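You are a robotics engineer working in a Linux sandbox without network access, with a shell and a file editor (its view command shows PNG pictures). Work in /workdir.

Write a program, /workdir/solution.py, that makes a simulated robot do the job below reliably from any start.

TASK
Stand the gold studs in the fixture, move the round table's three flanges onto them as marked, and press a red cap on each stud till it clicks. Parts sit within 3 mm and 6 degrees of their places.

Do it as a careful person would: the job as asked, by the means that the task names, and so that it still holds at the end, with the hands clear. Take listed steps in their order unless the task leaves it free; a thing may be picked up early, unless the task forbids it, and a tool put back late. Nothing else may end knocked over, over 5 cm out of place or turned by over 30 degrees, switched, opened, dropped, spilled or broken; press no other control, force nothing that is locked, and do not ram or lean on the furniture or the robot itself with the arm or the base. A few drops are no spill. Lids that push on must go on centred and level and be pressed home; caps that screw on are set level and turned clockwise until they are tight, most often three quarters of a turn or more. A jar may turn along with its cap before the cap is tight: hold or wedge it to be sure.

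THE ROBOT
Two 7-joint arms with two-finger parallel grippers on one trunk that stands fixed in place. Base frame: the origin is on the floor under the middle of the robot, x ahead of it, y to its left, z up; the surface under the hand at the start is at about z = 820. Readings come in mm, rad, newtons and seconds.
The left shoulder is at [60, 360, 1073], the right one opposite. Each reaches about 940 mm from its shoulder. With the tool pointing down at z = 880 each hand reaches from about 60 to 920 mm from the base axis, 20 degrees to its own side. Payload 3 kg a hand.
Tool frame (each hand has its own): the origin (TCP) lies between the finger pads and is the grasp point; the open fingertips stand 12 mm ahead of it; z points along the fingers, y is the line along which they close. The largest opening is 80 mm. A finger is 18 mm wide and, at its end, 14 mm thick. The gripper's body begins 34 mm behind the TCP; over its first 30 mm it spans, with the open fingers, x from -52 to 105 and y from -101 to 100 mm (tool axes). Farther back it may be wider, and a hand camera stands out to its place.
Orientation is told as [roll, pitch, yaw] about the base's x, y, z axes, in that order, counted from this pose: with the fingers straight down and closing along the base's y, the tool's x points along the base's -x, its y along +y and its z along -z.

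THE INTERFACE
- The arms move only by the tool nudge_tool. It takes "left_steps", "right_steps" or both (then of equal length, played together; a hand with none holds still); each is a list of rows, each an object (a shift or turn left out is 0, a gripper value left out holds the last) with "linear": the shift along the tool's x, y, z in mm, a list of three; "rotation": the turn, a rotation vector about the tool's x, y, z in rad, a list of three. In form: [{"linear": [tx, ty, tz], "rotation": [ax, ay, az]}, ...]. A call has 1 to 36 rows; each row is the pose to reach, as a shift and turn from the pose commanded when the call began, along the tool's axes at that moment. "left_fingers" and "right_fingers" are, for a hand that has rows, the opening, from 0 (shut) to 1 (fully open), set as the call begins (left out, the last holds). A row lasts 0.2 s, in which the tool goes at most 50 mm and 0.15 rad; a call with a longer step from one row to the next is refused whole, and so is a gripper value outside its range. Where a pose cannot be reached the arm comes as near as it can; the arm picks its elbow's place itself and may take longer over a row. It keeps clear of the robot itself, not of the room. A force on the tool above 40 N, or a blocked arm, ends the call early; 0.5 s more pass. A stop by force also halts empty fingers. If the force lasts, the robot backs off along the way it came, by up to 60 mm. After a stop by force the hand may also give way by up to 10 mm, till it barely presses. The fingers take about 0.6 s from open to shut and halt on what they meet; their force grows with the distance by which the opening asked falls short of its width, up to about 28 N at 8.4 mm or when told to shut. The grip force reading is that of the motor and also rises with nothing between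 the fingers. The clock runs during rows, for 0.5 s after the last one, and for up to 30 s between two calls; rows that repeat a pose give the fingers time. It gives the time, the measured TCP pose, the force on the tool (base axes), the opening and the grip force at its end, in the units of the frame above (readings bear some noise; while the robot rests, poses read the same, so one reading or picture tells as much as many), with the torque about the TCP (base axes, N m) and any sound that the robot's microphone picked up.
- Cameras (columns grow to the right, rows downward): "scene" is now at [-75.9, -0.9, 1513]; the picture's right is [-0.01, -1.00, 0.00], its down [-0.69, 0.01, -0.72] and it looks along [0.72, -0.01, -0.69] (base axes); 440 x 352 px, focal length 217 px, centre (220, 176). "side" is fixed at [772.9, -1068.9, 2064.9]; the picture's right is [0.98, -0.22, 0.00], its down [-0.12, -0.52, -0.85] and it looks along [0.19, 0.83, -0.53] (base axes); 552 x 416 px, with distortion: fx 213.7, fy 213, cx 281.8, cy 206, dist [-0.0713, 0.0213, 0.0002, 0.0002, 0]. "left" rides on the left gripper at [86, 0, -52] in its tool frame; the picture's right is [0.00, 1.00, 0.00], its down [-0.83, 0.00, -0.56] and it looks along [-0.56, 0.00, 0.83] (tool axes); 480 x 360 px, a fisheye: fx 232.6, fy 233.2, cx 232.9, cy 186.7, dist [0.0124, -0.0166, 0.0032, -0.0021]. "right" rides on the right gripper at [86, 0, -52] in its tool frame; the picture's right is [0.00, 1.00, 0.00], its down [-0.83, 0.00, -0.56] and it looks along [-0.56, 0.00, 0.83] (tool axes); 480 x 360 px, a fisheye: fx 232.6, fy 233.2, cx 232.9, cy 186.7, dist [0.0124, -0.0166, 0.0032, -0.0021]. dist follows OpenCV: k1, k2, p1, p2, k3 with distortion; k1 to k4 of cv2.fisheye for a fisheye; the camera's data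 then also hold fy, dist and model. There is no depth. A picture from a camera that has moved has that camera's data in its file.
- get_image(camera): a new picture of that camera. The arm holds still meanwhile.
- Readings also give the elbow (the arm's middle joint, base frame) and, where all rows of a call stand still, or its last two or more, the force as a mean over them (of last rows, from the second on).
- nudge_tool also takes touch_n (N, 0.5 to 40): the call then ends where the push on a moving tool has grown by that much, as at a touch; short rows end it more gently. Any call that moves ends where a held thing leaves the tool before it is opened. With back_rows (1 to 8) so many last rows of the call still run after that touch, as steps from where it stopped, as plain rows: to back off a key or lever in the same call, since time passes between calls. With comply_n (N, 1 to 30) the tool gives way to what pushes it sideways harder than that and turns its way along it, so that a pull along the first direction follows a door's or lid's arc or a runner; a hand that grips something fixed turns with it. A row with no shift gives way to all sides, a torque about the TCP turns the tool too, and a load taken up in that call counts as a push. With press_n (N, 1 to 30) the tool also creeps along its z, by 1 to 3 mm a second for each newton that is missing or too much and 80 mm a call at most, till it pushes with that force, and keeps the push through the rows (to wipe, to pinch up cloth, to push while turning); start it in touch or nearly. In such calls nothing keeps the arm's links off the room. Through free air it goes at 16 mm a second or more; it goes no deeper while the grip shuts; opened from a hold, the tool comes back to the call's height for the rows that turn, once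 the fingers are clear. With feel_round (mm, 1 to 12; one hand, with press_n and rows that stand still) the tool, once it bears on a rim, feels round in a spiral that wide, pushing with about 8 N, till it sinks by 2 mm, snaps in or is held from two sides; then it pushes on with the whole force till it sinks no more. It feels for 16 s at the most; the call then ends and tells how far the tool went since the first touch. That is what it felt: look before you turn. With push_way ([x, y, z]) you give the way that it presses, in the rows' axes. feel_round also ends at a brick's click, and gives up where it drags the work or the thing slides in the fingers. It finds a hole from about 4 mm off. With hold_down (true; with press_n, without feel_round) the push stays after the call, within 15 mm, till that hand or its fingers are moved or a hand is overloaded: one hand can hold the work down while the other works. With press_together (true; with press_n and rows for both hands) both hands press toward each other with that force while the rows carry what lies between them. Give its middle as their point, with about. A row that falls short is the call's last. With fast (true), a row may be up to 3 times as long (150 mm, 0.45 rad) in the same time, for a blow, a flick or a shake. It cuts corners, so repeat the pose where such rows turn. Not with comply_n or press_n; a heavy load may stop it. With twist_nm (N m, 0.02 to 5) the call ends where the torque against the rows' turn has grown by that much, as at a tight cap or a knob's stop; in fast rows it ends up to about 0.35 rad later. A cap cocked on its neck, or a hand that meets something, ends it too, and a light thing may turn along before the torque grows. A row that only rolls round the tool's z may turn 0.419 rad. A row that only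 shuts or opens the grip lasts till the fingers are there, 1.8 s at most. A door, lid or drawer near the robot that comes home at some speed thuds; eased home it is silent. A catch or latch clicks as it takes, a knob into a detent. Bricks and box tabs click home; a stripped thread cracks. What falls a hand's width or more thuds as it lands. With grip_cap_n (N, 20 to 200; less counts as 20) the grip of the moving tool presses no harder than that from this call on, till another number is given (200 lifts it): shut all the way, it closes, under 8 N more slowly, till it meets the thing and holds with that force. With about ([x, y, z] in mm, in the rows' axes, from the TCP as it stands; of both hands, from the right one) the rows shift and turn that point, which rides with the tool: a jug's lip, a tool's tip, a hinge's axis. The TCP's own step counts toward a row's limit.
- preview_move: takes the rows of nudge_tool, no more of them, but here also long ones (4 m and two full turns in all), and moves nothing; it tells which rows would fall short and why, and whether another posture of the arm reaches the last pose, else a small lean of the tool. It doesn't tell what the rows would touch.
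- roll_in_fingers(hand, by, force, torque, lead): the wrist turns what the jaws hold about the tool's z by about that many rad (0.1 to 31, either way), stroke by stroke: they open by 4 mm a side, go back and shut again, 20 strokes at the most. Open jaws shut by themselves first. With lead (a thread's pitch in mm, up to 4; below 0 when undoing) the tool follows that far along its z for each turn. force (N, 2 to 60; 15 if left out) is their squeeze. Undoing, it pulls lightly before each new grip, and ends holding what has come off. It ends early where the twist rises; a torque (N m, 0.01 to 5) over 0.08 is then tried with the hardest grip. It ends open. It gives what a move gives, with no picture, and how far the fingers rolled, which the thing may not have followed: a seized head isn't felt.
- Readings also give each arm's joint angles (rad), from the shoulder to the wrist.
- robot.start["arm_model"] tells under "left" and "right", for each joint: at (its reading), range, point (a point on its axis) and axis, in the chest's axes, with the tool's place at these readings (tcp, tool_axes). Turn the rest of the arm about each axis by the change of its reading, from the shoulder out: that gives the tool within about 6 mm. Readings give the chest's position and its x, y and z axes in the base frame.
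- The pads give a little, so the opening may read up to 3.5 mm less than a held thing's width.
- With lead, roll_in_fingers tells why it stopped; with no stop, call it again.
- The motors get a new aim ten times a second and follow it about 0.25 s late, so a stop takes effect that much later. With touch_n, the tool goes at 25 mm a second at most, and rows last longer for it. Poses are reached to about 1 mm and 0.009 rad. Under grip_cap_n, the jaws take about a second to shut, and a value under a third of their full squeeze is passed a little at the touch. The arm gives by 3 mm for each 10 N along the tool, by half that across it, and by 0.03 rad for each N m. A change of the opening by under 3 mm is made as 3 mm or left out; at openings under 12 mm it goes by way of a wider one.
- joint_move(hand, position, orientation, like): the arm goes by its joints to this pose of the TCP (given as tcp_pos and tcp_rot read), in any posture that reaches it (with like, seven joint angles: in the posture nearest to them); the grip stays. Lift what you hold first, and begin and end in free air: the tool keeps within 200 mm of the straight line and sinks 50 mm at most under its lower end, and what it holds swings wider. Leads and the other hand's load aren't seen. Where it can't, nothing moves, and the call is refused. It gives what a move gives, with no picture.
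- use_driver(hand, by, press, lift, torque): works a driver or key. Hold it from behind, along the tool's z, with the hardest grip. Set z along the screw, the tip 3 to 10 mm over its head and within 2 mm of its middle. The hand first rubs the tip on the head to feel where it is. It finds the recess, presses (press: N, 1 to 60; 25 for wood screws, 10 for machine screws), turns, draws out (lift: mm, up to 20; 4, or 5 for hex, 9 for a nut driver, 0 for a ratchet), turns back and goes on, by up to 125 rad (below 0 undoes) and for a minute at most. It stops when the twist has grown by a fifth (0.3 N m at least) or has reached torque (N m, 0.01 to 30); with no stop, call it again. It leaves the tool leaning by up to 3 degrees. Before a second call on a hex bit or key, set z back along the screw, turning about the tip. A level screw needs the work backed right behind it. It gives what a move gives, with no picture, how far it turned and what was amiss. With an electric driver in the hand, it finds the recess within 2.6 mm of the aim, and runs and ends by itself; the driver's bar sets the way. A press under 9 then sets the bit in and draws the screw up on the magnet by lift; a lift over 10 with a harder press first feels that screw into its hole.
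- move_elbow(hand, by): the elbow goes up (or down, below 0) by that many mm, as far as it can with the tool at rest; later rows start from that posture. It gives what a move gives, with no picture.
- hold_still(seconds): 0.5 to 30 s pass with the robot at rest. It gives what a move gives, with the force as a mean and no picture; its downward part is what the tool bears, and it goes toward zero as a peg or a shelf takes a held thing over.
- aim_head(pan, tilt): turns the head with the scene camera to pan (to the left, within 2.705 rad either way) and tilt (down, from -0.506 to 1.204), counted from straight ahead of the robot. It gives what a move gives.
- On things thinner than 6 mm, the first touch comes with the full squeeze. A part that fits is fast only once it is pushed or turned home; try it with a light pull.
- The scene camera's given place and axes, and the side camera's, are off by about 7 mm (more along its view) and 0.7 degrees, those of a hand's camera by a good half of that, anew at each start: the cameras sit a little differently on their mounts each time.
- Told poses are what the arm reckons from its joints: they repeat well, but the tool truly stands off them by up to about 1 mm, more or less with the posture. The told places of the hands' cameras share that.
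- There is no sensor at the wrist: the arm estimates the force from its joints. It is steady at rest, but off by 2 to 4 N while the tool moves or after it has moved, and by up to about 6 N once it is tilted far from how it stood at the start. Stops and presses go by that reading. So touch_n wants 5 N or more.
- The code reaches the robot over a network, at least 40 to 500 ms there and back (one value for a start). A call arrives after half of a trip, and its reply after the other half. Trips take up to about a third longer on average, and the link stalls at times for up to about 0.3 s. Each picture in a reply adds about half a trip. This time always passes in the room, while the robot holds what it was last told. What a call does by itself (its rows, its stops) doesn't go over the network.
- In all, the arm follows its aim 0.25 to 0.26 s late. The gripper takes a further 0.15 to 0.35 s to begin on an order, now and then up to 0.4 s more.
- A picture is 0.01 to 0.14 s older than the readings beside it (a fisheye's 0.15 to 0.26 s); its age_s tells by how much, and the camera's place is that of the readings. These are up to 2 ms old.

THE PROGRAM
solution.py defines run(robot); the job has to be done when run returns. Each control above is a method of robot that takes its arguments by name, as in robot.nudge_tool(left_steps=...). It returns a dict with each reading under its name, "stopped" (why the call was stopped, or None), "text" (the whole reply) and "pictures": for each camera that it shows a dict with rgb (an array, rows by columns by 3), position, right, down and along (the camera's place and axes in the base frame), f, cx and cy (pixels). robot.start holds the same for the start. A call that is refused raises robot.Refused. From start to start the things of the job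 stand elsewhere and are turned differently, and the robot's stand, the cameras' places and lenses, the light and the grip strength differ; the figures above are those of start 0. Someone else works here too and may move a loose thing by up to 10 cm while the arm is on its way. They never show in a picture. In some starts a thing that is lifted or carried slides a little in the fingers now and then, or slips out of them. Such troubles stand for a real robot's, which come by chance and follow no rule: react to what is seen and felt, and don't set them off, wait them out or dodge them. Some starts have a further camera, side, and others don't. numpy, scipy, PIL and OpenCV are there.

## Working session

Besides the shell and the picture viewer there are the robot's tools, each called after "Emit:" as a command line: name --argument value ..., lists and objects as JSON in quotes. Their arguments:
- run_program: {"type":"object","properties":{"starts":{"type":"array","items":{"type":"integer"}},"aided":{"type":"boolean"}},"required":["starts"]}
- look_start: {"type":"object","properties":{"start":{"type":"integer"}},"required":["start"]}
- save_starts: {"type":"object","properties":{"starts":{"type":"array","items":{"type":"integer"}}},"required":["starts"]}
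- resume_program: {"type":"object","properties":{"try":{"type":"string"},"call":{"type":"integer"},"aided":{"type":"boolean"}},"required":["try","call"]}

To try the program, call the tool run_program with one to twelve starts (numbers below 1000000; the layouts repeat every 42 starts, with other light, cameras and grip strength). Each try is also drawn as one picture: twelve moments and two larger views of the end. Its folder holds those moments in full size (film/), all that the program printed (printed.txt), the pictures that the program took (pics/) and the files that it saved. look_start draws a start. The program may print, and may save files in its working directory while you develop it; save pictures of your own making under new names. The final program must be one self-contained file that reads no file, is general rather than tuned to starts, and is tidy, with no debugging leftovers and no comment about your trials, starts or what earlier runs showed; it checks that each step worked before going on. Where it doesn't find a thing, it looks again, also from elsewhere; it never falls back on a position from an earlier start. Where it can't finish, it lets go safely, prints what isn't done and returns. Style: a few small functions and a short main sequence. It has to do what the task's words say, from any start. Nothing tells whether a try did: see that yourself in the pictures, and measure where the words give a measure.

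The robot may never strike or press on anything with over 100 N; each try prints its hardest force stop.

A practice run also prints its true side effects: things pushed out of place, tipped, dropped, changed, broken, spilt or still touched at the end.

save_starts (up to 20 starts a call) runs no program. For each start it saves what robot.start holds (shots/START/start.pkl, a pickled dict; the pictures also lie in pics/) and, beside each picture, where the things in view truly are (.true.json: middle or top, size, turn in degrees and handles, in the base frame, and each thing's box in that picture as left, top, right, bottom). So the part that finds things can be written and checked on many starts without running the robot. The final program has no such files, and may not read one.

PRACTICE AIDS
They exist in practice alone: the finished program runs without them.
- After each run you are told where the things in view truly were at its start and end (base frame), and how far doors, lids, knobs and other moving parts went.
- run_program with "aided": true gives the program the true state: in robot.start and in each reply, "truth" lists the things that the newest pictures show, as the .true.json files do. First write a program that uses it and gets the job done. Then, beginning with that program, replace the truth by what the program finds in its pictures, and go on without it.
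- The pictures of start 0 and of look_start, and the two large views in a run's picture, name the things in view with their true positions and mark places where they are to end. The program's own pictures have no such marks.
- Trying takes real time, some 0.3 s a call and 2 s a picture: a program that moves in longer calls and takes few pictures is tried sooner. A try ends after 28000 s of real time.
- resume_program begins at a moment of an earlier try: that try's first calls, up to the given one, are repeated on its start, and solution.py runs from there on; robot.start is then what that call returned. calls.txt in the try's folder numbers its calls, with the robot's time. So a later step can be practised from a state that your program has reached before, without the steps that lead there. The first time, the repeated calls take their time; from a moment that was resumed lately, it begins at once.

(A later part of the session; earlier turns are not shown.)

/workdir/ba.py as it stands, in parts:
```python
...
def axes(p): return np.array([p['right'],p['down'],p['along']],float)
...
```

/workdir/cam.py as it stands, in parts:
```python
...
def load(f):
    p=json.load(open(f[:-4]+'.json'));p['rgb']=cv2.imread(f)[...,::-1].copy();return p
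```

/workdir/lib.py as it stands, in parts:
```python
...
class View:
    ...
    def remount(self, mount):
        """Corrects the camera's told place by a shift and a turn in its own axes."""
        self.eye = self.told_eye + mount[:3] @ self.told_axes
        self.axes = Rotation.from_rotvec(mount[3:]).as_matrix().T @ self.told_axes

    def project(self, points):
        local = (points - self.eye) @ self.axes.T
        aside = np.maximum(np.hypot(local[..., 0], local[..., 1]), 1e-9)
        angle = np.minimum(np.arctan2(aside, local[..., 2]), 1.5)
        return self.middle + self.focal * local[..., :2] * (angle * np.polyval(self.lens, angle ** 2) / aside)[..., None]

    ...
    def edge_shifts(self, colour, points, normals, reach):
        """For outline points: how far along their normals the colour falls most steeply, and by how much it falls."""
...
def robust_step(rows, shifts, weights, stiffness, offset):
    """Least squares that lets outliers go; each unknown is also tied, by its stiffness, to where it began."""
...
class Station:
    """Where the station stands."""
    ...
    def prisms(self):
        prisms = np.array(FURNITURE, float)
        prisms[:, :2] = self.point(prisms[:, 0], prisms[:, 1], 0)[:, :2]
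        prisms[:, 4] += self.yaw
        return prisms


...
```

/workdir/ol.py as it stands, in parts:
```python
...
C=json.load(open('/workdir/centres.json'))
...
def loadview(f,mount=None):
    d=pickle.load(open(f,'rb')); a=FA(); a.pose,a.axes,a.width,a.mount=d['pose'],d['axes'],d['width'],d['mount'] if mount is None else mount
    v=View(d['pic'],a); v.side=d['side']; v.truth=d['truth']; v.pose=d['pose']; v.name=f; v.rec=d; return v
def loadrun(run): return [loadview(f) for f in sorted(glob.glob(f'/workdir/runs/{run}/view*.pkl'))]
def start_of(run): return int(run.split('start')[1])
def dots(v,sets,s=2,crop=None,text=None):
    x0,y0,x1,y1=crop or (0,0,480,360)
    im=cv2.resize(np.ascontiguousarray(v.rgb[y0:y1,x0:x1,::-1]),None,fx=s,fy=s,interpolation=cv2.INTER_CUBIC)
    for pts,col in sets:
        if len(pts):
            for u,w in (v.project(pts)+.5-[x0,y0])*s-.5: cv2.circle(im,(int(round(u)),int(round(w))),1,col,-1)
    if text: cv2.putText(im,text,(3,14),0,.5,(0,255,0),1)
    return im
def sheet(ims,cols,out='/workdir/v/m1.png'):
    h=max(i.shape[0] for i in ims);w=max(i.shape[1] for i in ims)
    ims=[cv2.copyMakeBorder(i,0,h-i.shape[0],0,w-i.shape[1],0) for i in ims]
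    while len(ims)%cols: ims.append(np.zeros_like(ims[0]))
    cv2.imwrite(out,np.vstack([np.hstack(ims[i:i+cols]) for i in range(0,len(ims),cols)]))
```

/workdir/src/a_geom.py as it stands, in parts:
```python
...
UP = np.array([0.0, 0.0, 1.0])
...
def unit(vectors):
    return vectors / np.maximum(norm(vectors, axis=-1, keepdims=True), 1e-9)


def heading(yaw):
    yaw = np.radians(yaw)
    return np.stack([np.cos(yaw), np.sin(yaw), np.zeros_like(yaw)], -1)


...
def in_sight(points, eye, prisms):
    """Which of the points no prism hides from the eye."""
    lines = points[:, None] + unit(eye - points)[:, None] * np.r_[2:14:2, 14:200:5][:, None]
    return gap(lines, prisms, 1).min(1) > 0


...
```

View /workdir/v/m1.png

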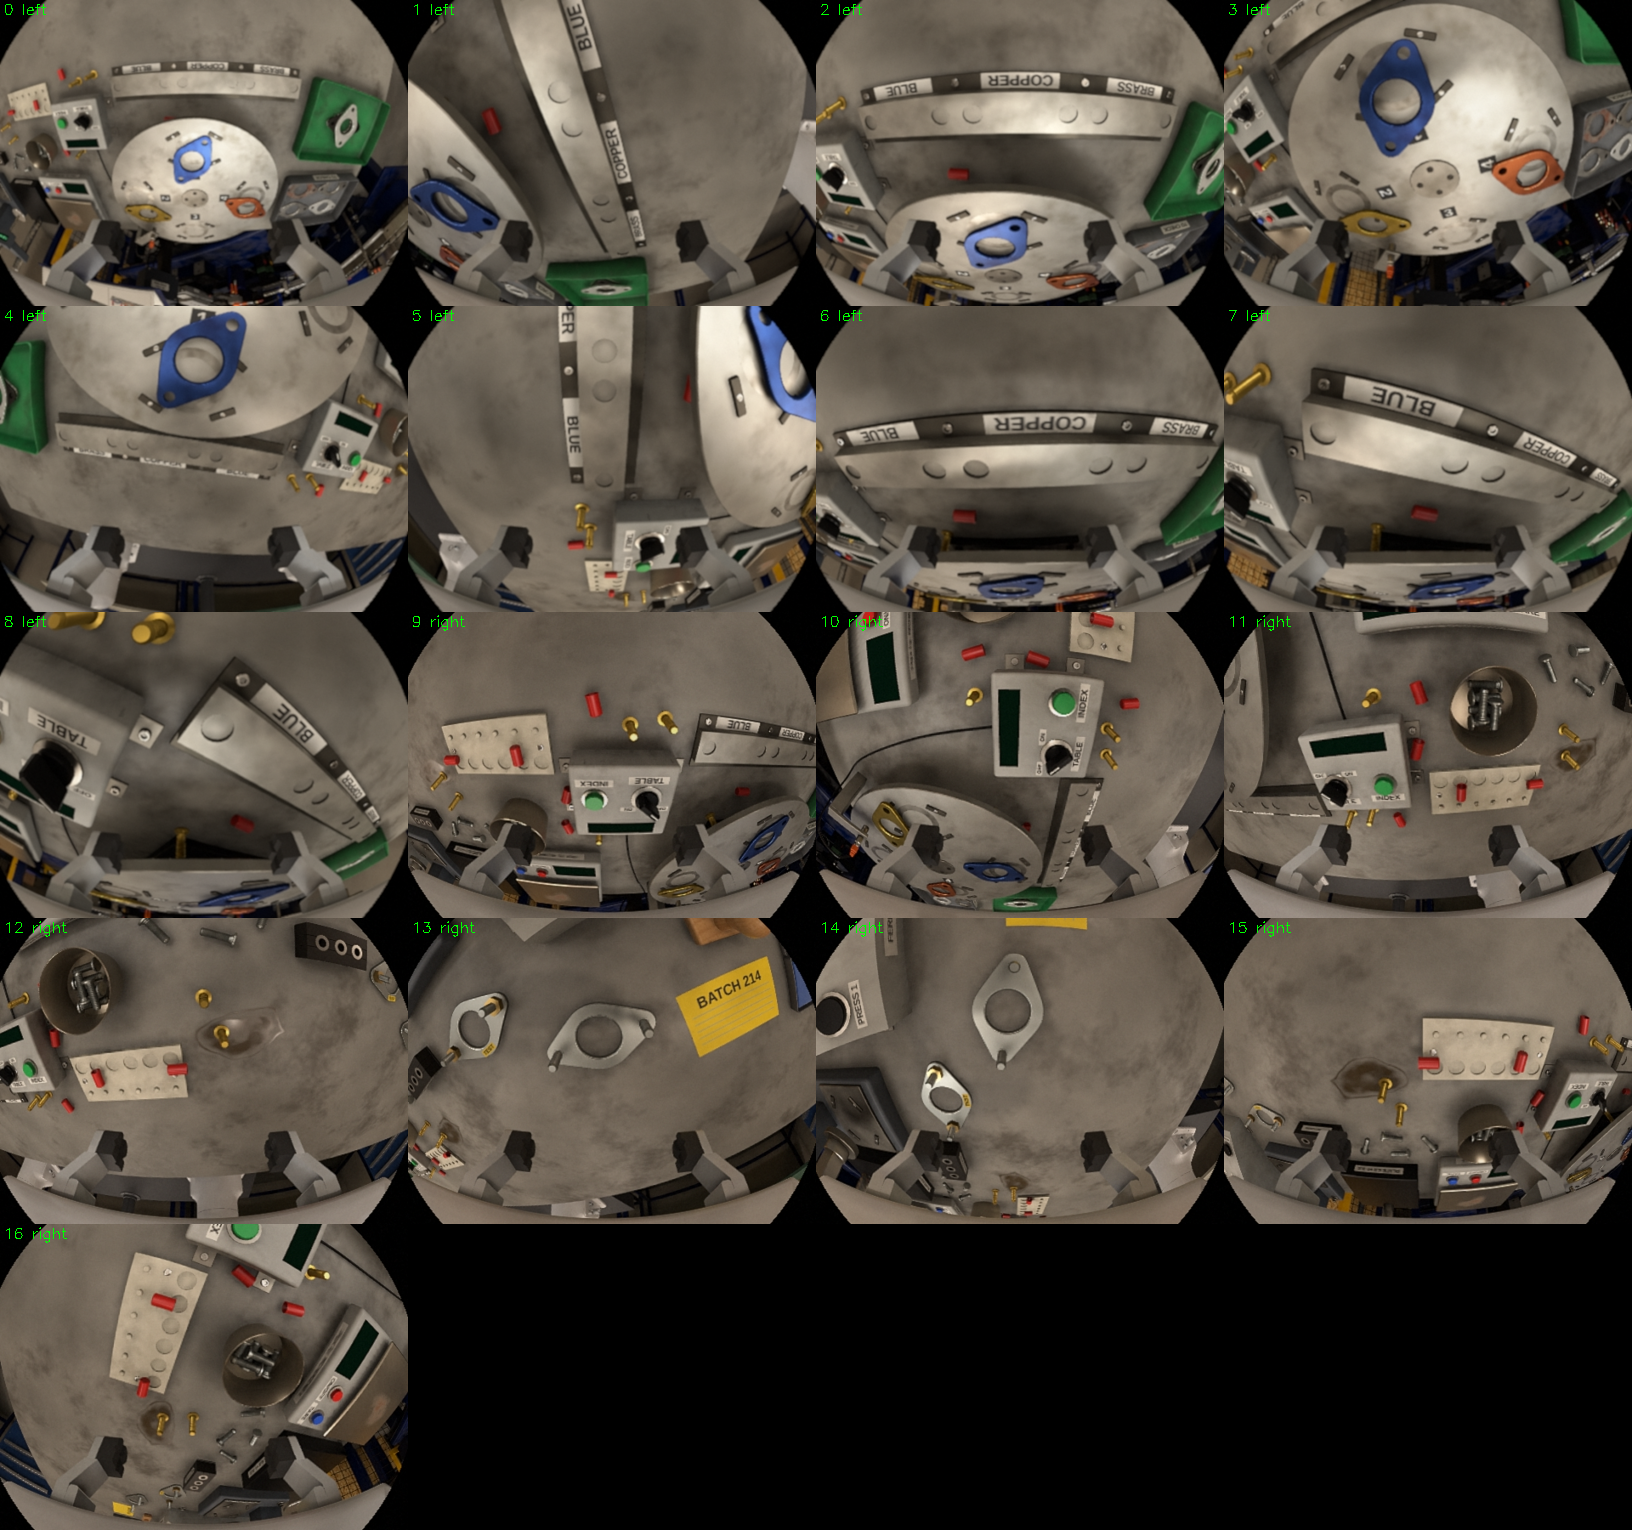

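```bash
cd /workdir; cat > t1.py <<'E'
from ol import *
runs=sorted(r.split('/')[-1] for r in glob.glob('runs/019_*'))
V=loadrun(runs[0])
seen={}
for v in V:
    for t in v.truth: seen[(t['name'],tuple(t['centre']))]=t
for t in list(seen.values())[:40]: print({k:t[k] for k in t if k not in('box','boxes')})
sheet([dots(loadview(f'runs/{r}/view009.pkl'),[],1,text=r) for r in runs if r!='019_start37']+[dots(loadview(f'runs/018_start30/view009.pkl'),[],1)],4)
E
python t1.py
```

```text
{'name': 'gold stud', 'centre': [478.0, -269.0, 838.0], 'size': [18.0, 18.0, 37.0], 'yaw': -83.0, 'tilt': 0, 'foot_top_z': [820.0, 857.0]}
{'name': 'gold stud', 'centre': [450.0, -348.0, 838.0], 'size': [18.0, 18.0, 37.0], 'yaw': 13.0, 'tilt': 0, 'foot_top_z': [820.0, 857.0]}
{'name': 'gold stud', 'centre': [582.0, 99.0, 841.0], 'size': [18.0, 18.0, 37.0], 'yaw': 80.0, 'tilt': 0, 'foot_top_z': [823.0, 860.0]}
{'name': 'gold stud', 'centre': [618.0, 134.0, 838.0], 'size': [18.0, 18.0, 37.0], 'yaw': -144.0, 'tilt': 0, 'foot_top_z': [820.0, 857.0]}
{'name': 'gold stud', 'centre': [600.0, -223.0, 838.0], 'size': [18.0, 18.0, 37.0], 'yaw': 159.0, 'tilt': 0, 'foot_top_z': [820.0, 857.0]}
{'name': 'gold stud', 'centre': [457.0, 12.0, 838.0], 'size': [18.0, 18.0, 37.0], 'yaw': 34.0, 'tilt': 0, 'foot_top_z': [820.0, 857.0]}
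{'name': 'brass flange', 'centre': [767.0, 144.0, 894.0], 'size': [118.0, 71.0, 6.0], 'yaw': -155.0, 'tilt': 4, 'foot_top_z': [887.0, 902.0]}
{'name': 'copper flange', 'centre': [715.0, 417.0, 894.0], 'size': [118.0, 71.0, 6.0], 'yaw': 162.0, 'tilt': 5, 'foot_top_z': [886.0, 901.0]}
{'name': 'blue flange', 'centre': [620.0, 263.0, 894.0], 'size': [118.0, 71.0, 6.0], 'yaw': -80.0, 'tilt': 0, 'foot_top_z': [891.0, 898.0]}
{'name': 'red thread cap', 'centre': [546.0, 294.0, 827.0], 'size': [14.0, 14.0, 24.0], 'yaw': -156.0, 'tilt': 90, 'foot_top_z': [818.0, 836.0]}
{'name': 'red thread cap', 'centre': [625.0, 21.0, 827.0], 'size': [14.0, 14.0, 24.0], 'yaw': 80.0, 'tilt': 90, 'foot_top_z': [818.0, 835.0]}
{'name': 'red thread cap', 'centre': [577.0, 169.0, 827.0], 'size': [14.0, 14.0, 24.0], 'yaw': 14.0, 'tilt': 90, 'foot_top_z': [818.0, 835.0]}
{'name': 'red thread cap', 'centre': [499.0, -207.0, 835.0], 'size': [14.0, 14.0, 24.0], 'yaw': 162.0, 'tilt': 90, 'foot_top_z': [828.0, 842.0]}
{'name': 'red thread cap', 'centre': [441.0, 71.0, 827.0], 'size': [14.0, 14.0, 24.0], 'yaw': 87.0, 'tilt': 90, 'foot_top_z': [818.0, 835.0]}
{'name': 'red thread cap', 'centre': [565.0, -318.0, 827.0], 'size': [14.0, 14.0, 24.0], 'yaw': 150.0, 'tilt': 90, 'foot_top_z': [818.0, 835.0]}
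{'name': 'round table power switch', 'centre': [531.0, 52.0, 872.0], 'handles': [[531.0, 52.0, 878.0]], 'moves': 'turns', 'axis': [0.0, 0.0, -1.0], 'pivot': [531.0, 52.0, 860.0], 'now': 0.0, 'shut_open': [0.0, 90.0]}
{'name': 'small round table', 'centre': [715.0, 275.0, 882.0], 'moves': 'turns', 'axis': [0.0, 0.0, 1.0], 'pivot': [715.0, 275.0, 880.0], 'now': -0.0, 'shut_open': [0.0, 360.0]}
{'name': 'round table index button', 'centre': [531.0, -9.0, 865.0], 'moves': 'slides', 'axis': [0.0, 0.0, -1.0], 'now': -0.0, 'shut_open': [0.0, 4.0]}
{'name': 'stud', 'centre': [611.0, -125.0, 840.0], 'size': [18.0, 17.0, 37.0], 'yaw': -87.0, 'tilt': 85, 'foot_top_z': [826.0, 854.0]}
{'name': 'steel cup', 'centre': [610.0, -130.0, 845.0], 'size': [92.0, 90.0, 50.0], 'yaw': -90.0, 'tilt': 0, 'foot_top_z': [820.0, 870.0]}
{'name': 'stud', 'centre': [588.0, -130.0, 831.0], 'size': [18.0, 17.0, 37.0], 'yaw': 175.0, 'tilt': 97, 'foot_top_z': [816.0, 845.0]}
{'name': 'stud', 'centre': [599.0, -139.0, 841.0], 'size': [18.0, 17.0, 37.0], 'yaw': 88.0, 'tilt': 96, 'foot_top_z': [827.0, 855.0]}
{'name': 'stud', 'centre': [641.0, -278.0, 827.0], 'size': [18.0, 17.0, 37.0], 'yaw': -25.0, 'tilt': 97, 'foot_top_z': [812.0, 841.0]}
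{'name': 'bare studded flange', 'centre': [535.0, -665.0, 837.0], 'size': [118.0, 71.0, 34.0], 'yaw': -98.0, 'tilt': 0, 'foot_top_z': [820.0, 854.0]}
{'name': 'first press button', 'centre': [681.0, -700.0, 900.0], 'moves': 'slides', 'axis': [0.5, 0.0, -0.87], 'now': -0.0, 'shut_open': [0.0, 4.0]}
{'name': 'brass nut', 'centre': [622.0, -596.0, 830.0], 'size': [20.0, 17.0, 8.0], 'yaw': -87.0, 'tilt': 0, 'foot_top_z': [826.0, 834.0]}
```

View /workdir/v/m1.png

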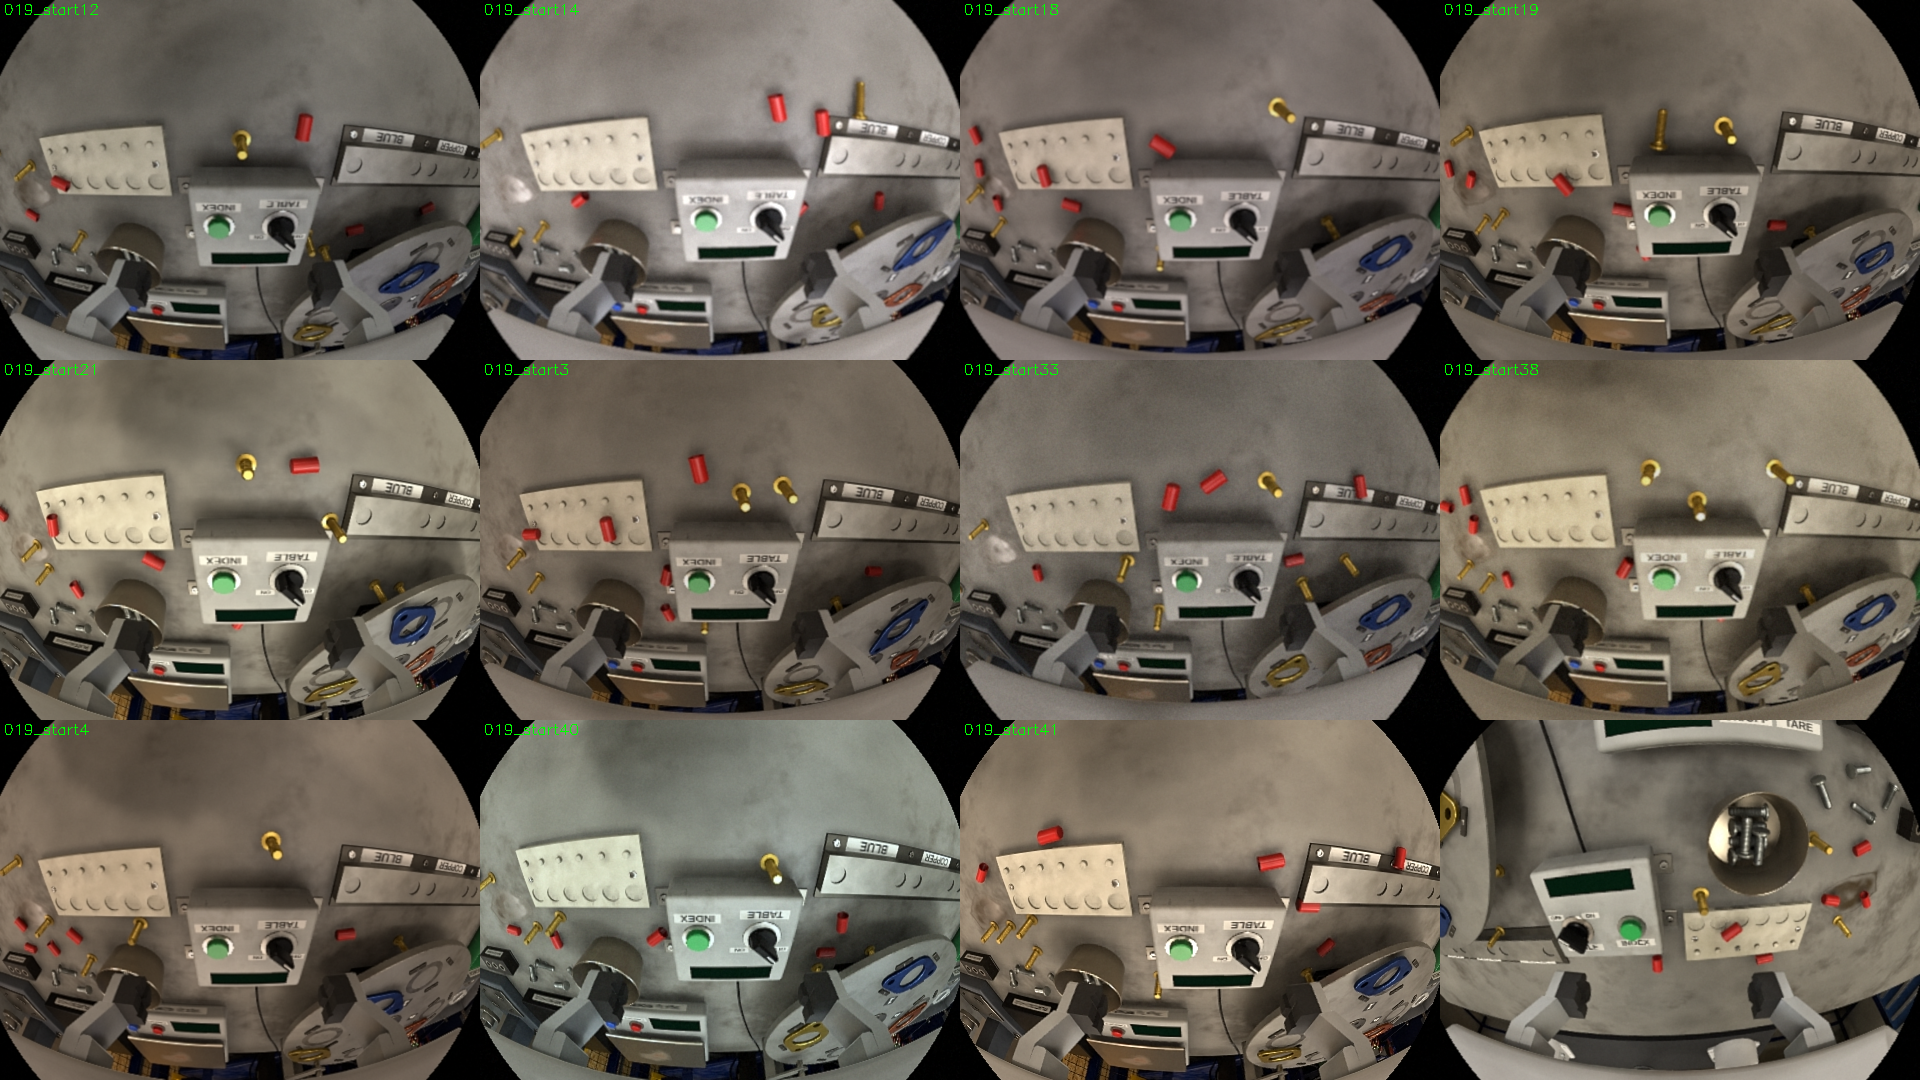

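```bash
cd /workdir; cat > t1.py <<'E'
from ol import *
runs=sorted(r.split('/')[-1] for r in glob.glob('runs/019_*'))
rng=np.random.default_rng(1); ims=[]
def maps(v):
    s=cv2.GaussianBlur(v.rgb.astype(np.float32),(0,0),.6); s/=np.median(s[v.free],0); r,g,b=np.moveaxis(s,2,0)
    top=s.max(2)+.35
    return (np.minimum(r,g)-b)/top*2.2,(r-np.maximum(g,b))/top*1.6
for r in runs:
    V=loadrun(r); c=[]
    for v in V:
        for t in v.truth:
            if t['name'] in('gold stud','red thread cap'):
                p=np.array(t['centre']); u=v.project(p)
                if norm(p-v.eye)<260 and 30<u[0]<450 and 30<u[1]<330 and v.free[int(u[1]),int(u[0])]: c.append((v,t,u))
    for k in rng.choice(len(c),4,replace=False):
        v,t,u=c[k]; x,y=int(u[0])-28,int(u[1])-28; m=maps(v)[t['name']!='gold stud']
        a=cv2.resize(v.rgb[y:y+56,x:x+56,::-1],None,fx=2.5,fy=2.5,interpolation=cv2.INTER_CUBIC)
        b=cv2.resize(np.clip(m[y:y+56,x:x+56]*200+30,0,255).astype(np.uint8),None,fx=2.5,fy=2.5,interpolation=cv2.INTER_CUBIC)
        ims.append(np.hstack([a,np.dstack([b]*3)]))
sheet(ims,6)
E
python t1.py
```

```text
(no output)
```

View /workdir/v/m1.png

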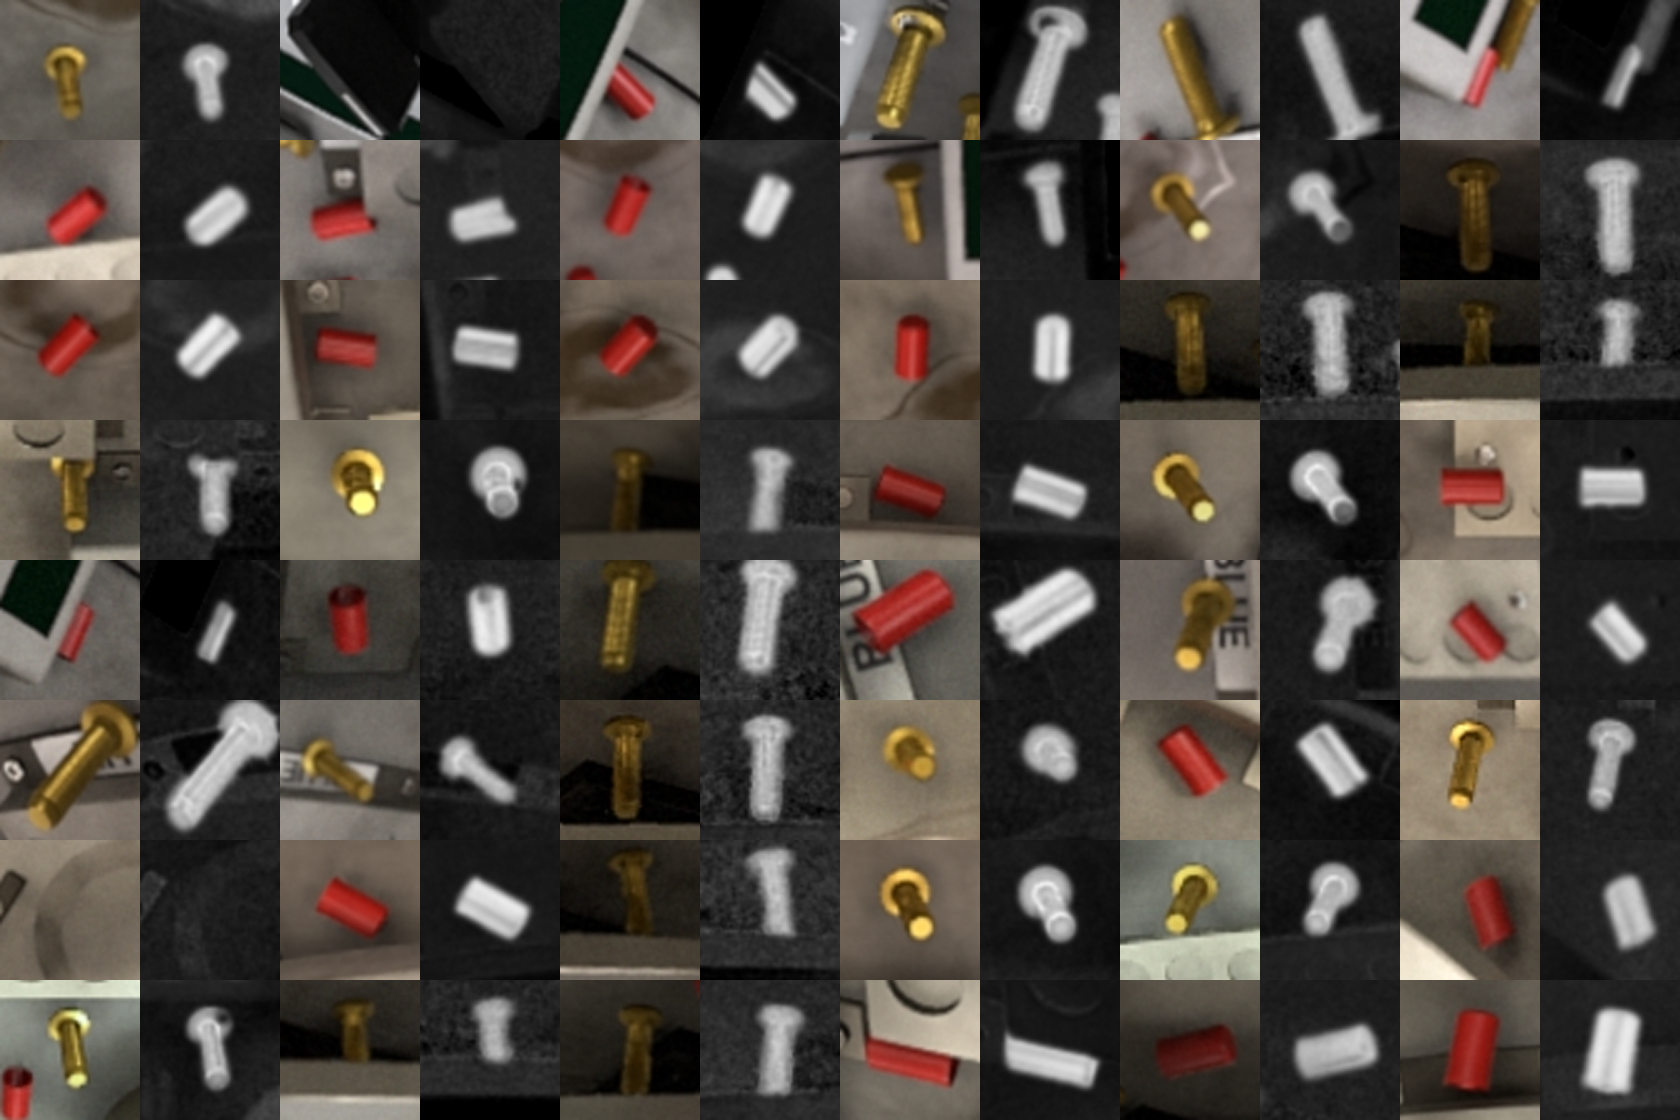

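```bash
cd /workdir; cat > t1.py <<'E'
from ol import *
ims=[]
for r,i in [('019_start3',1),('019_start14',13),('019_start40',1),('019_start33',13)]:
    v=loadview(f'runs/{r}/view{i:03d}.pkl'); a=v.rec; w=a['width']
    P=[]
    for s in(1,-1):
        c=np.array([[9,s*w/2,-5],[9,s*(w/2+8.3),-5],[9,s*(w/2+8.3),12],[9,s*w/2,12],[-9,s*w/2,12],[-9,s*w/2,-5]])
        P.append(c)
    P=np.vstack(P)@a['axes'].T+a['pose'][:3]
    ims+=[dots(v,[(P,(0,255,0))],5,(60,230,190,330)),dots(v,[(P,(0,255,0))],5,(280,230,410,330))]
sheet(ims,2)
E
python t1.py
```

```text
(no output)
```

View /workdir/v/m1.png

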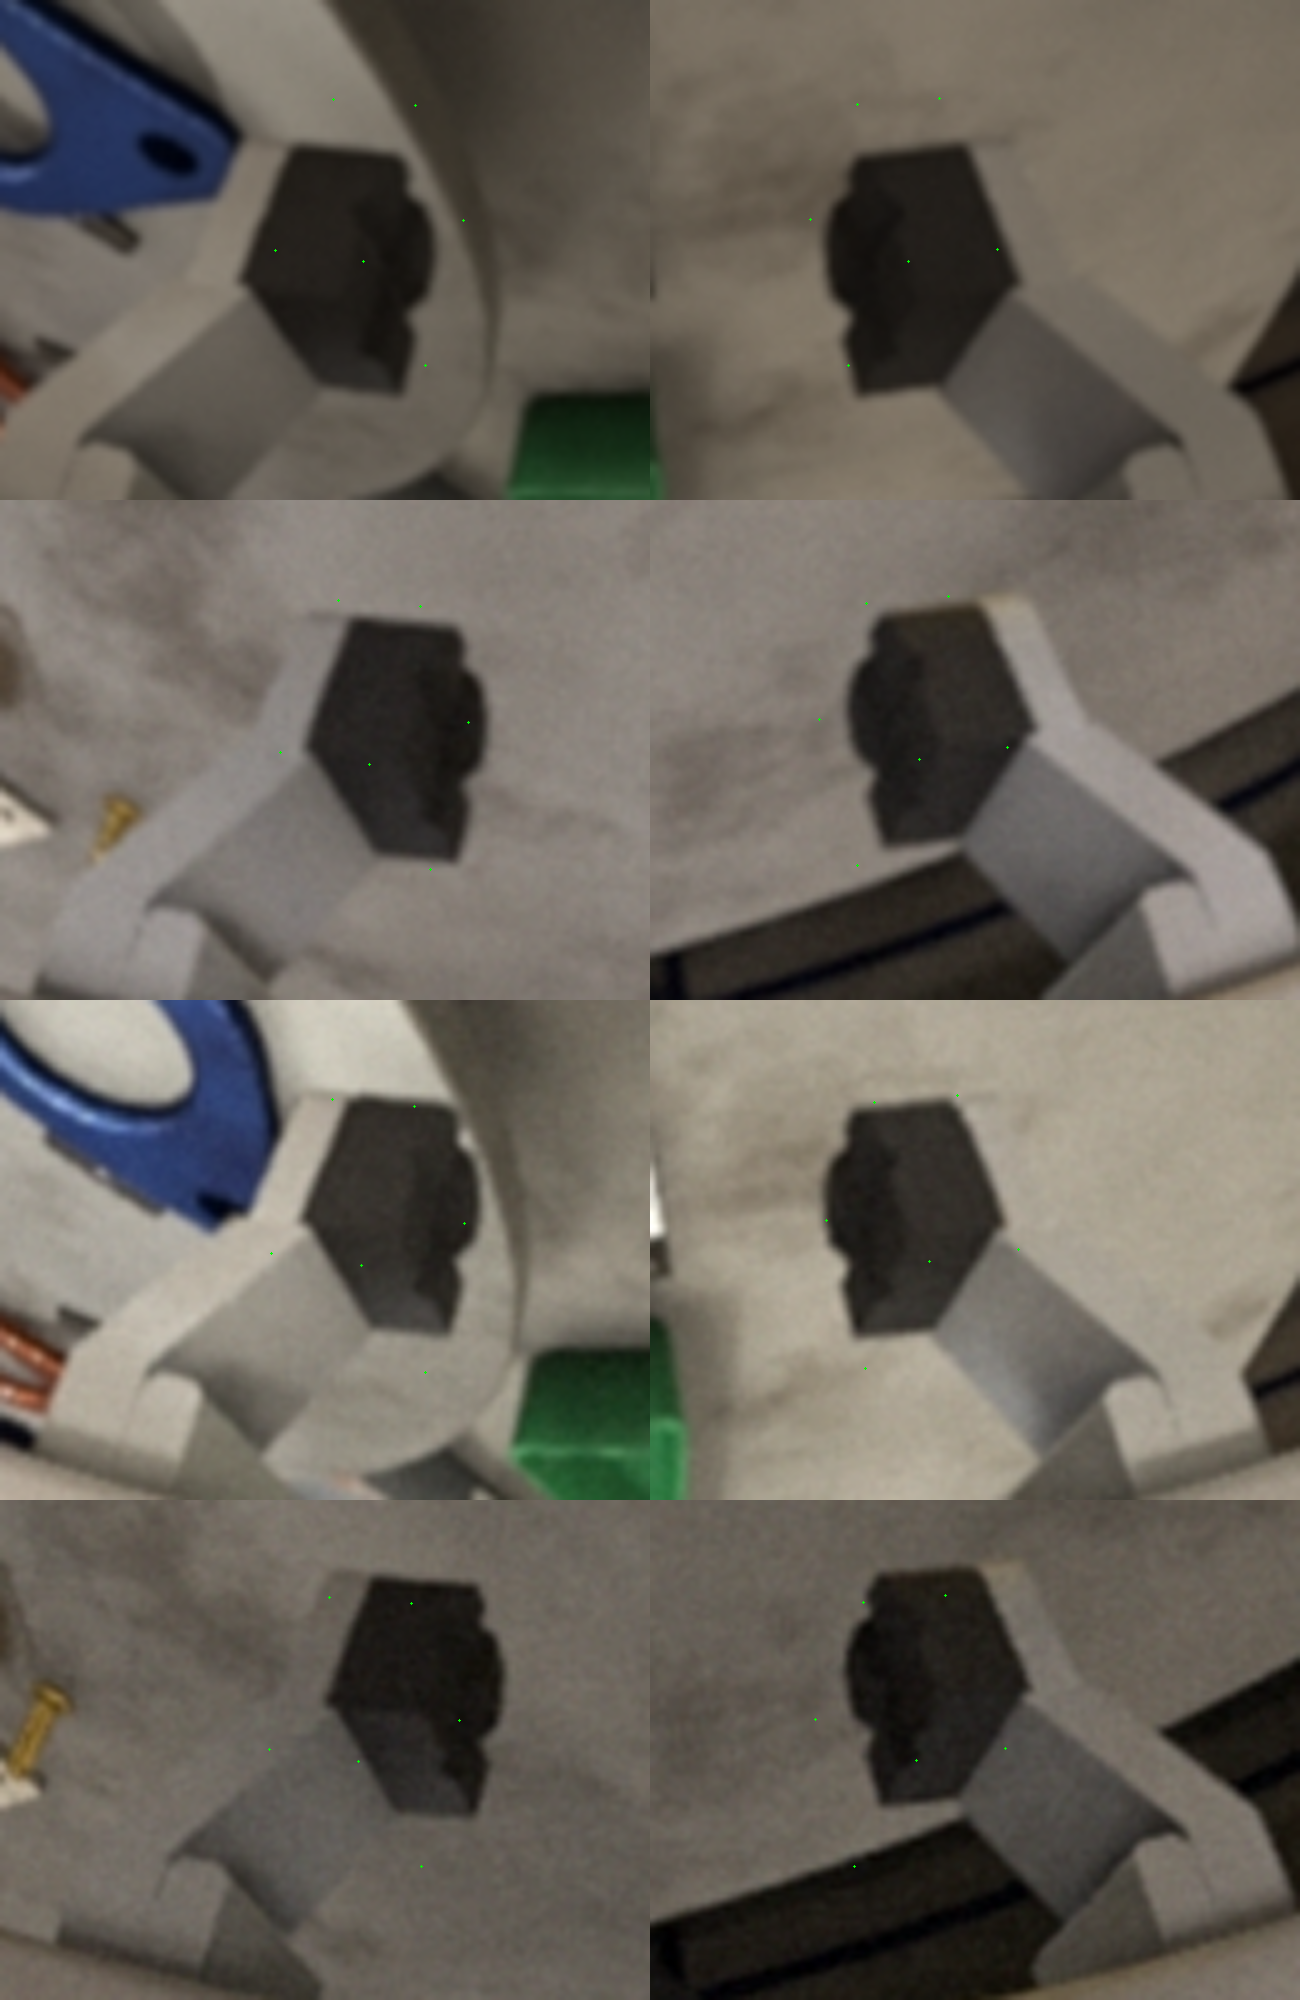

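```bash
cd /workdir; cat > t_ba.py <<'E'
from ol import *
import sys
runs=sorted(r.split('/')[-1] for r in glob.glob('runs/019_*'))
# global params
G=dict(px=9.,pxb=-9.,py=8.3,pt=12.,pb=-5.,
 lx0=-276.8,lx1=-261.6,lh=37.5,lz=824.2,ly0=150.,ly1=25.,ly2=-100.,
 dx0=-139.,dx1=-118.,dy0=-295.,dy1=-205.,dz=860.5,
 cx0=-274.5,cx1=-194.5,cy0=-502.,cy1=-338.,cz=828.,
 bx0=-261.,bx1=-219.,by0=-161.,by1=211.,bz=836.,
 ox0=-227.,ox1=-113.,oy0=-310.,oy1=-188.,oz=860.,R=190.,Rz=888.)
def rect(x0,x1,y0,y1,z): return np.array([[x0,y0,z],[x1,y0,z],[x1,y1,z],[x0,y1,z],[x0,y0,z]])
def marks(G,S,v):
    g=type('g',(),G); o=S.origin
    M=[('lab%d'%i,'light',rect(g.lx0,g.lx1,y-g.lh,y+g.lh,g.lz)+o) for i,y in enumerate((g.ly0,g.ly1,g.ly2))]
    M+=[('disp','dark',rect(g.dx0,g.dx1,g.dy0,g.dy1,g.dz)+o),('cream','light',rect(g.cx0,g.cx1,g.cy0,g.cy1,g.cz)+o),
        ('bar','light',rect(g.bx0,g.bx1,g.by0,g.by1,g.bz)+o),('box','light',rect(g.ox0,g.ox1,g.oy0,g.oy1,g.oz)+o),
        ('disc','light',g.R*heading(np.arange(100,261,4.))+o+g.Rz*UP)]
    w=v.rec['width']/2
    pad=np.array([[g.px,w+1.5,g.pt],[g.px,w+g.py,g.pt],[g.px,w+g.py,g.pb],[g.pxb,w+g.py,g.pb],[g.pxb,w+1.5,g.pb]])
    for p in (pad[::-1],pad*[1,-1,1]): M.append(('pad','dark',p@v.rec['axes'].T+v.pose[:3]))
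    return M
def samples(M,counts=None):
    P=[];D=[];I=[];cs=[]
    k=0
    for j,(n,c,cor) in enumerate(M):
        for e,(a,b) in enumerate(zip(cor,cor[1:])):
            m=counts[k] if counts else (1 if n=='disc' else 3 if n=='pad' else int(norm(b-a)/10)+4); k+=1; cs.append(m)
            t=((np.arange(m)+1.5)/(m+2))[:,None] if n!='disc' else np.array([[0.]])
            P.append(a+t*(b-a)); D.append(np.tile(b-a,(m,1))); I+= [(j,e if n!='disc' else 0)]*m
    return np.vstack(P),np.vstack(D),np.array(I),cs
keys=list(G)
data=[]
for r in runs:
    V=loadrun(r); S=Station(np.array([*C[str(start_of(r)%42)],0.]),0.)
    for side in('left','right'):
        vs=[v for v in V if v.side==side]
        for v in vs:
            v.rgb=v.rgb; M=marks(G,S,v); P,D,I,cs=samples(M); v.cs=cs; v.I=I
            pad=np.array([M[j][0]=='pad' for j in I[:,0]]); v.pad=pad
            v.seen=pad|(in_sight(P+1.5*UP,v.eye,S.prisms())&(norm(P-v.eye,axis=1)<350))
            s=cv2.GaussianBlur(v.rgb.astype(np.float32).mean(2),(0,0),.6); s/=np.median(s[v.free])
            v.maps['pad']=-s; v.maps['light']=np.where(cv2.erode(v.free.astype(np.uint8),np.ones((15,15)))>0,s,np.nan).astype(np.float32); v.maps['dark']=-v.maps['light']
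            v.J=np.stack([(samples(marks({**G,k:G[k]+1},S,v),cs)[0]-P) for k in keys],-1).astype(np.float32)
        data.append(dict(run=r,side=side,vs=vs,S=S,mount=np.zeros(6)))
def measure(d,reach,only_pad=False):
    out=[]
    for v in d['vs']:
        v.remount(d['mount']); M=marks(G,d['S'],v); P,D,I,_=samples(M,v.cs); N=unit(np.cross(D,v.eye-P))
        col=np.array(['pad' if M[j][0]=='pad' else M[j][1] for j in I[:,0]])
        for c in(['pad'] if only_pad else ['pad','light','dark']):
            k=(col==c)&v.seen
            if not k.any(): continue
            sh,f,px=v.edge_shifts(c,P[k],N[k],reach); p,n=P[k],N[k]
            rows=np.c_[-n@v.axes.T,-np.cross(p-v.eye,n)@v.axes.T,np.einsum('ni,nik->nk',n,v.J[k]),sh]/px[:,None]
            w=np.clip(f/.25,0,1)*(0.5 if c=='pad' else 1)
            out.append(np.c_[rows,w,I[k]][np.isfinite(f)])
    return np.vstack(out)
st=np.array([.1,.1,.1,2e4,2e4,2e4])
for d in data:
    for reach,op in((16,1),(8,1),(5,0),(3,0),(2,0)):
        m=measure(d,reach,op); d['mount']=d['mount']+robust_step(m[:,:6],m[:,-4],m[:,-3],st*(np.array([1,1,1,100,100,100]) if op else 1),d['mount'])
G0=dict(G); nk=len(keys)
for it in range(5):
    H=np.eye(nk)*.5; b=-.5*np.array([G[k]-G0[k] for k in keys]); keep=[]; allm=[]
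    for d in data:
        m=measure(d,2.5); allm.append(m); A,B,y=m[:,:6],m[:,6:6+nk],m[:,-4]; w=m[:,-3]/(1+(y/.8)**2)
        Haa=(A.T*w)@A+np.diag(st); Hab=(A.T*w)@B; ba=(A.T*w)@y-st*d['mount']
        H+=(B.T*w)@B-Hab.T@np.linalg.solve(Haa,Hab); b+=(B.T*w)@y-Hab.T@np.linalg.solve(Haa,ba); keep.append((Haa,Hab,ba))
    s=np.linalg.solve(H,b)
    for k,x in zip(keys,s): G[k]+=x
    for d,(Haa,Hab,ba) in zip(data,keep): d['mount']=d['mount']+np.linalg.solve(Haa,ba-Hab@s)
    m=np.vstack(allm); print(it,np.median(abs(m[:,-4])),abs(s).max())
print({k:round(float(G[k]),2) for k in keys})
names=[x[0] for x in marks(G,data[0]['S'],data[0]['vs'][0])]
for j,n in enumerate(names):
    for e in range(4):
        k=(m[:,-2]==j)&(m[:,-1]==e)
        if k.any(): print(n,e,k.sum(),'w %.2f mean %.2f mad %.2f'%(m[k,-3].mean(),np.median(m[k,-4]),np.median(abs(m[k,-4]))),end=' | ')
    print()
for d in data: print(d['run'],d['side'],d['mount'][:3],np.degrees(d['mount'][3:]))
pickle.dump({(d['run'],d['side']):d['mount'] for d in data},open('mounts.pkl','wb'))
E
time python t_ba.py
```

```text
0 0.6142263412475586 1.167055587811753
1 0.4763897638767957 0.5492589963324822
2 0.4512368254363537 0.7191438823390915
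3 0.44107645377516747 0.4236185288813187
4 0.4342998340725899 0.23272764850828537
{'px': 8.28, 'pxb': -10.93, 'py': 9.48, 'pt': 10.23, 'pb': -4.52, 'lx0': -277.35, 'lx1': -262.11, 'lh': 37.29, 'lz': 824.25, 'ly0': 149.86, 'ly1': 24.87, 'ly2': -100.07, 'dx0': -140.46, 'dx1': -119.44, 'dy0': -294.47, 'dy1': -205.57, 'dz': 860.31, 'cx0': -275.04, 'cx1': -195.08, 'cy0': -500.98, 'cy1': -336.78, 'cz': 827.49, 'bx0': -260.99, 'bx1': -218.73, 'by0': -161.16, 'by1': 211.71, 'bz': 835.75, 'ox0': -227.05, 'ox1': -112.21, 'oy0': -310.97, 'oy1': -188.45, 'oz': 858.06, 'R': 189.26, 'Rz': 886.77}
lab0 0 336 w 1.00 mean 0.27 mad 0.54 | lab0 1 575 w 1.00 mean 0.06 mad 0.27 | lab0 2 236 w 1.00 mean 0.09 mad 0.32 | lab0 3 616 w 1.00 mean 0.02 mad 0.24 | 
lab1 0 456 w 0.99 mean -0.02 mad 0.68 | lab1 1 677 w 1.00 mean 0.03 mad 0.22 | lab1 2 336 w 0.99 mean 0.05 mad 0.49 | lab1 3 861 w 1.00 mean -0.02 mad 0.32 | 
lab2 0 458 w 1.00 mean -0.01 mad 0.55 | lab2 1 764 w 0.99 mean -0.03 mad 0.28 | lab2 2 456 w 0.99 mean -0.00 mad 0.71 | lab2 3 1061 w 0.97 mean 0.00 mad 0.40 | 
disp 0 399 w 1.00 mean -0.04 mad 0.34 | disp 1 966 w 1.00 mean -0.10 mad 0.36 | disp 2 560 w 1.00 mean -0.02 mad 0.35 | disp 3 883 w 1.00 mean -0.02 mad 0.33 | 
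cream 0 660 w 0.97 mean 0.06 mad 0.42 | cream 1 1135 w 0.99 mean -0.01 mad 0.36 | cream 2 769 w 1.00 mean 0.03 mad 0.32 | cream 3 1124 w 1.00 mean -0.01 mad 0.28 | 
bar 0 900 w 0.84 mean 0.07 mad 0.47 | bar 1 3578 w 0.92 mean -0.01 mad 0.40 | bar 2 365 w 0.98 mean 0.01 mad 0.35 | bar 3 3365 w 0.89 mean -0.00 mad 0.37 | 
box 0 1081 w 0.99 mean 0.05 mad 0.42 | box 1 1236 w 0.99 mean 0.18 mad 0.58 | box 2 1513 w 0.98 mean 0.14 mad 0.43 | box 3 1247 w 0.96 mean 0.02 mad 0.43 | 
disc 0 2198 w 0.94 mean 0.04 mad 0.60 | 
pad 0 588 w 0.33 mean -0.07 mad 1.11 | pad 1 588 w 0.49 mean 0.30 mad 0.83 | pad 2 588 w 0.48 mean 0.36 mad 1.09 | pad 3 588 w 0.42 mean -1.09 mad 1.34 | 
pad 0 588 w 0.46 mean -1.02 mad 1.36 | pad 1 588 w 0.50 mean 0.06 mad 0.91 | pad 2 588 w 0.48 mean -0.05 mad 0.81 | pad 3 588 w 0.40 mean 0.07 mad 0.82 | 
019_start12 left [ 2.67  1.12 -3.83] [-0.06 -0.16  0.2 ]
019_start12 right [ 2.1  -4.31 -4.42] [0.19 0.09 0.1 ]
019_start14 left [ 1.49 -0.23 -2.34] [0.31 0.21 0.1 ]
019_start14 right [-2.35  0.76 -1.81] [0.25 0.17 0.38]
019_start18 left [-0.89  1.75  6.6 ] [0.39 0.   0.5 ]
019_start18 right [ 1.11  1.41 -1.31] [-0.13  0.11 -0.03]
019_start19 left [-0.89  2.65 -4.44] [-0.09  0.38  0.1 ]
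019_start19 right [ 0.73  3.13 -0.45] [0.11 0.16 0.04]
019_start21 left [ -1.37   0.26 -10.45] [0.18 0.21 0.35]
019_start21 right [-2.27 -0.64  5.3 ] [-0.04 -0.16  0.22]
019_start3 left [ 0.78 -0.04  4.43] [0.09 0.2  0.01]
019_start3 right [ 1.81  1.33 -1.56] [-0.1  -0.02 -0.19]
019_start33 left [2.28 5.06 1.61] [-0.09 -0.23  0.17]
019_start33 right [-3.46  3.56 -4.86] [-0.11 -0.04  0.36]
019_start37 left [-2.75  0.18  0.36] [-0.15  0.18 -0.29]
019_start37 right [-1.75 -0.56 -6.86] [-0.21  0.46  0.2 ]
019_start38 left [ 0.68  0.24 -1.8 ] [-0.36  0.32 -0.03]
019_start38 right [1.14 4.61 1.84] [ 0.07 -0.08 -0.1 ]
019_start4 left [-1.15  3.23 -1.21] [-0.85 -0.4  -0.12]
019_start4 right [-0.99  0.1   2.01] [-0.22  0.11  0.17]
019_start40 left [-1.31  0.38 -4.4 ] [-0.18 -0.09 -0.33]
019_start40 right [0.29 2.42 4.59] [-0.07  0.03 -0.04]
019_start41 left [-1.56  0.96  1.33] [ 0.15 -0.06  0.55]
019_start41 right [-0.85 -2.01  7.15] [ 0.11  0.23 -0.3 ]
real	0m12.773s
user	0m14.333s
sys	0m0.707s
```

```bash
cd /workdir; cat > t1.py <<'E'
from ol import *
ims=[]; MO=pickle.load(open('mounts.pkl','rb'))
for r,i in [('019_start3',1),('019_start14',13),('019_start40',1),('019_start33',13),('019_start21',1),('019_start4',1),('019_start41',13),('019_start18',1)]:
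    v=loadview(f'runs/{r}/view{i:03d}.pkl'); a=v.rec; w=a['width']/2; v.remount(MO[r,v.side]); print(w)
    pad=np.array([[8.28,w+1.5,10.23],[8.28,w+9.48,10.23],[8.28,w+9.48,-4.52],[-10.93,w+9.48,-4.52],[-10.93,w+1.5,-4.52]])
    pad=np.vstack([np.linspace(a,b,6) for a,b in zip(pad,pad[1:])])
    P=np.vstack([pad,pad*[1,-1,1]])@a['axes'].T+a['pose'][:3]
    ims+=[dots(v,[(P,(0,255,0))],5,(90,240,170,325)),dots(v,[(P,(0,255,0))],5,(295,240,375,325))]
sheet(ims,4)
E
python t1.py
```

```text
40.0
39.95
39.95
40.0
40.0
40.0
39.95
40.0
```

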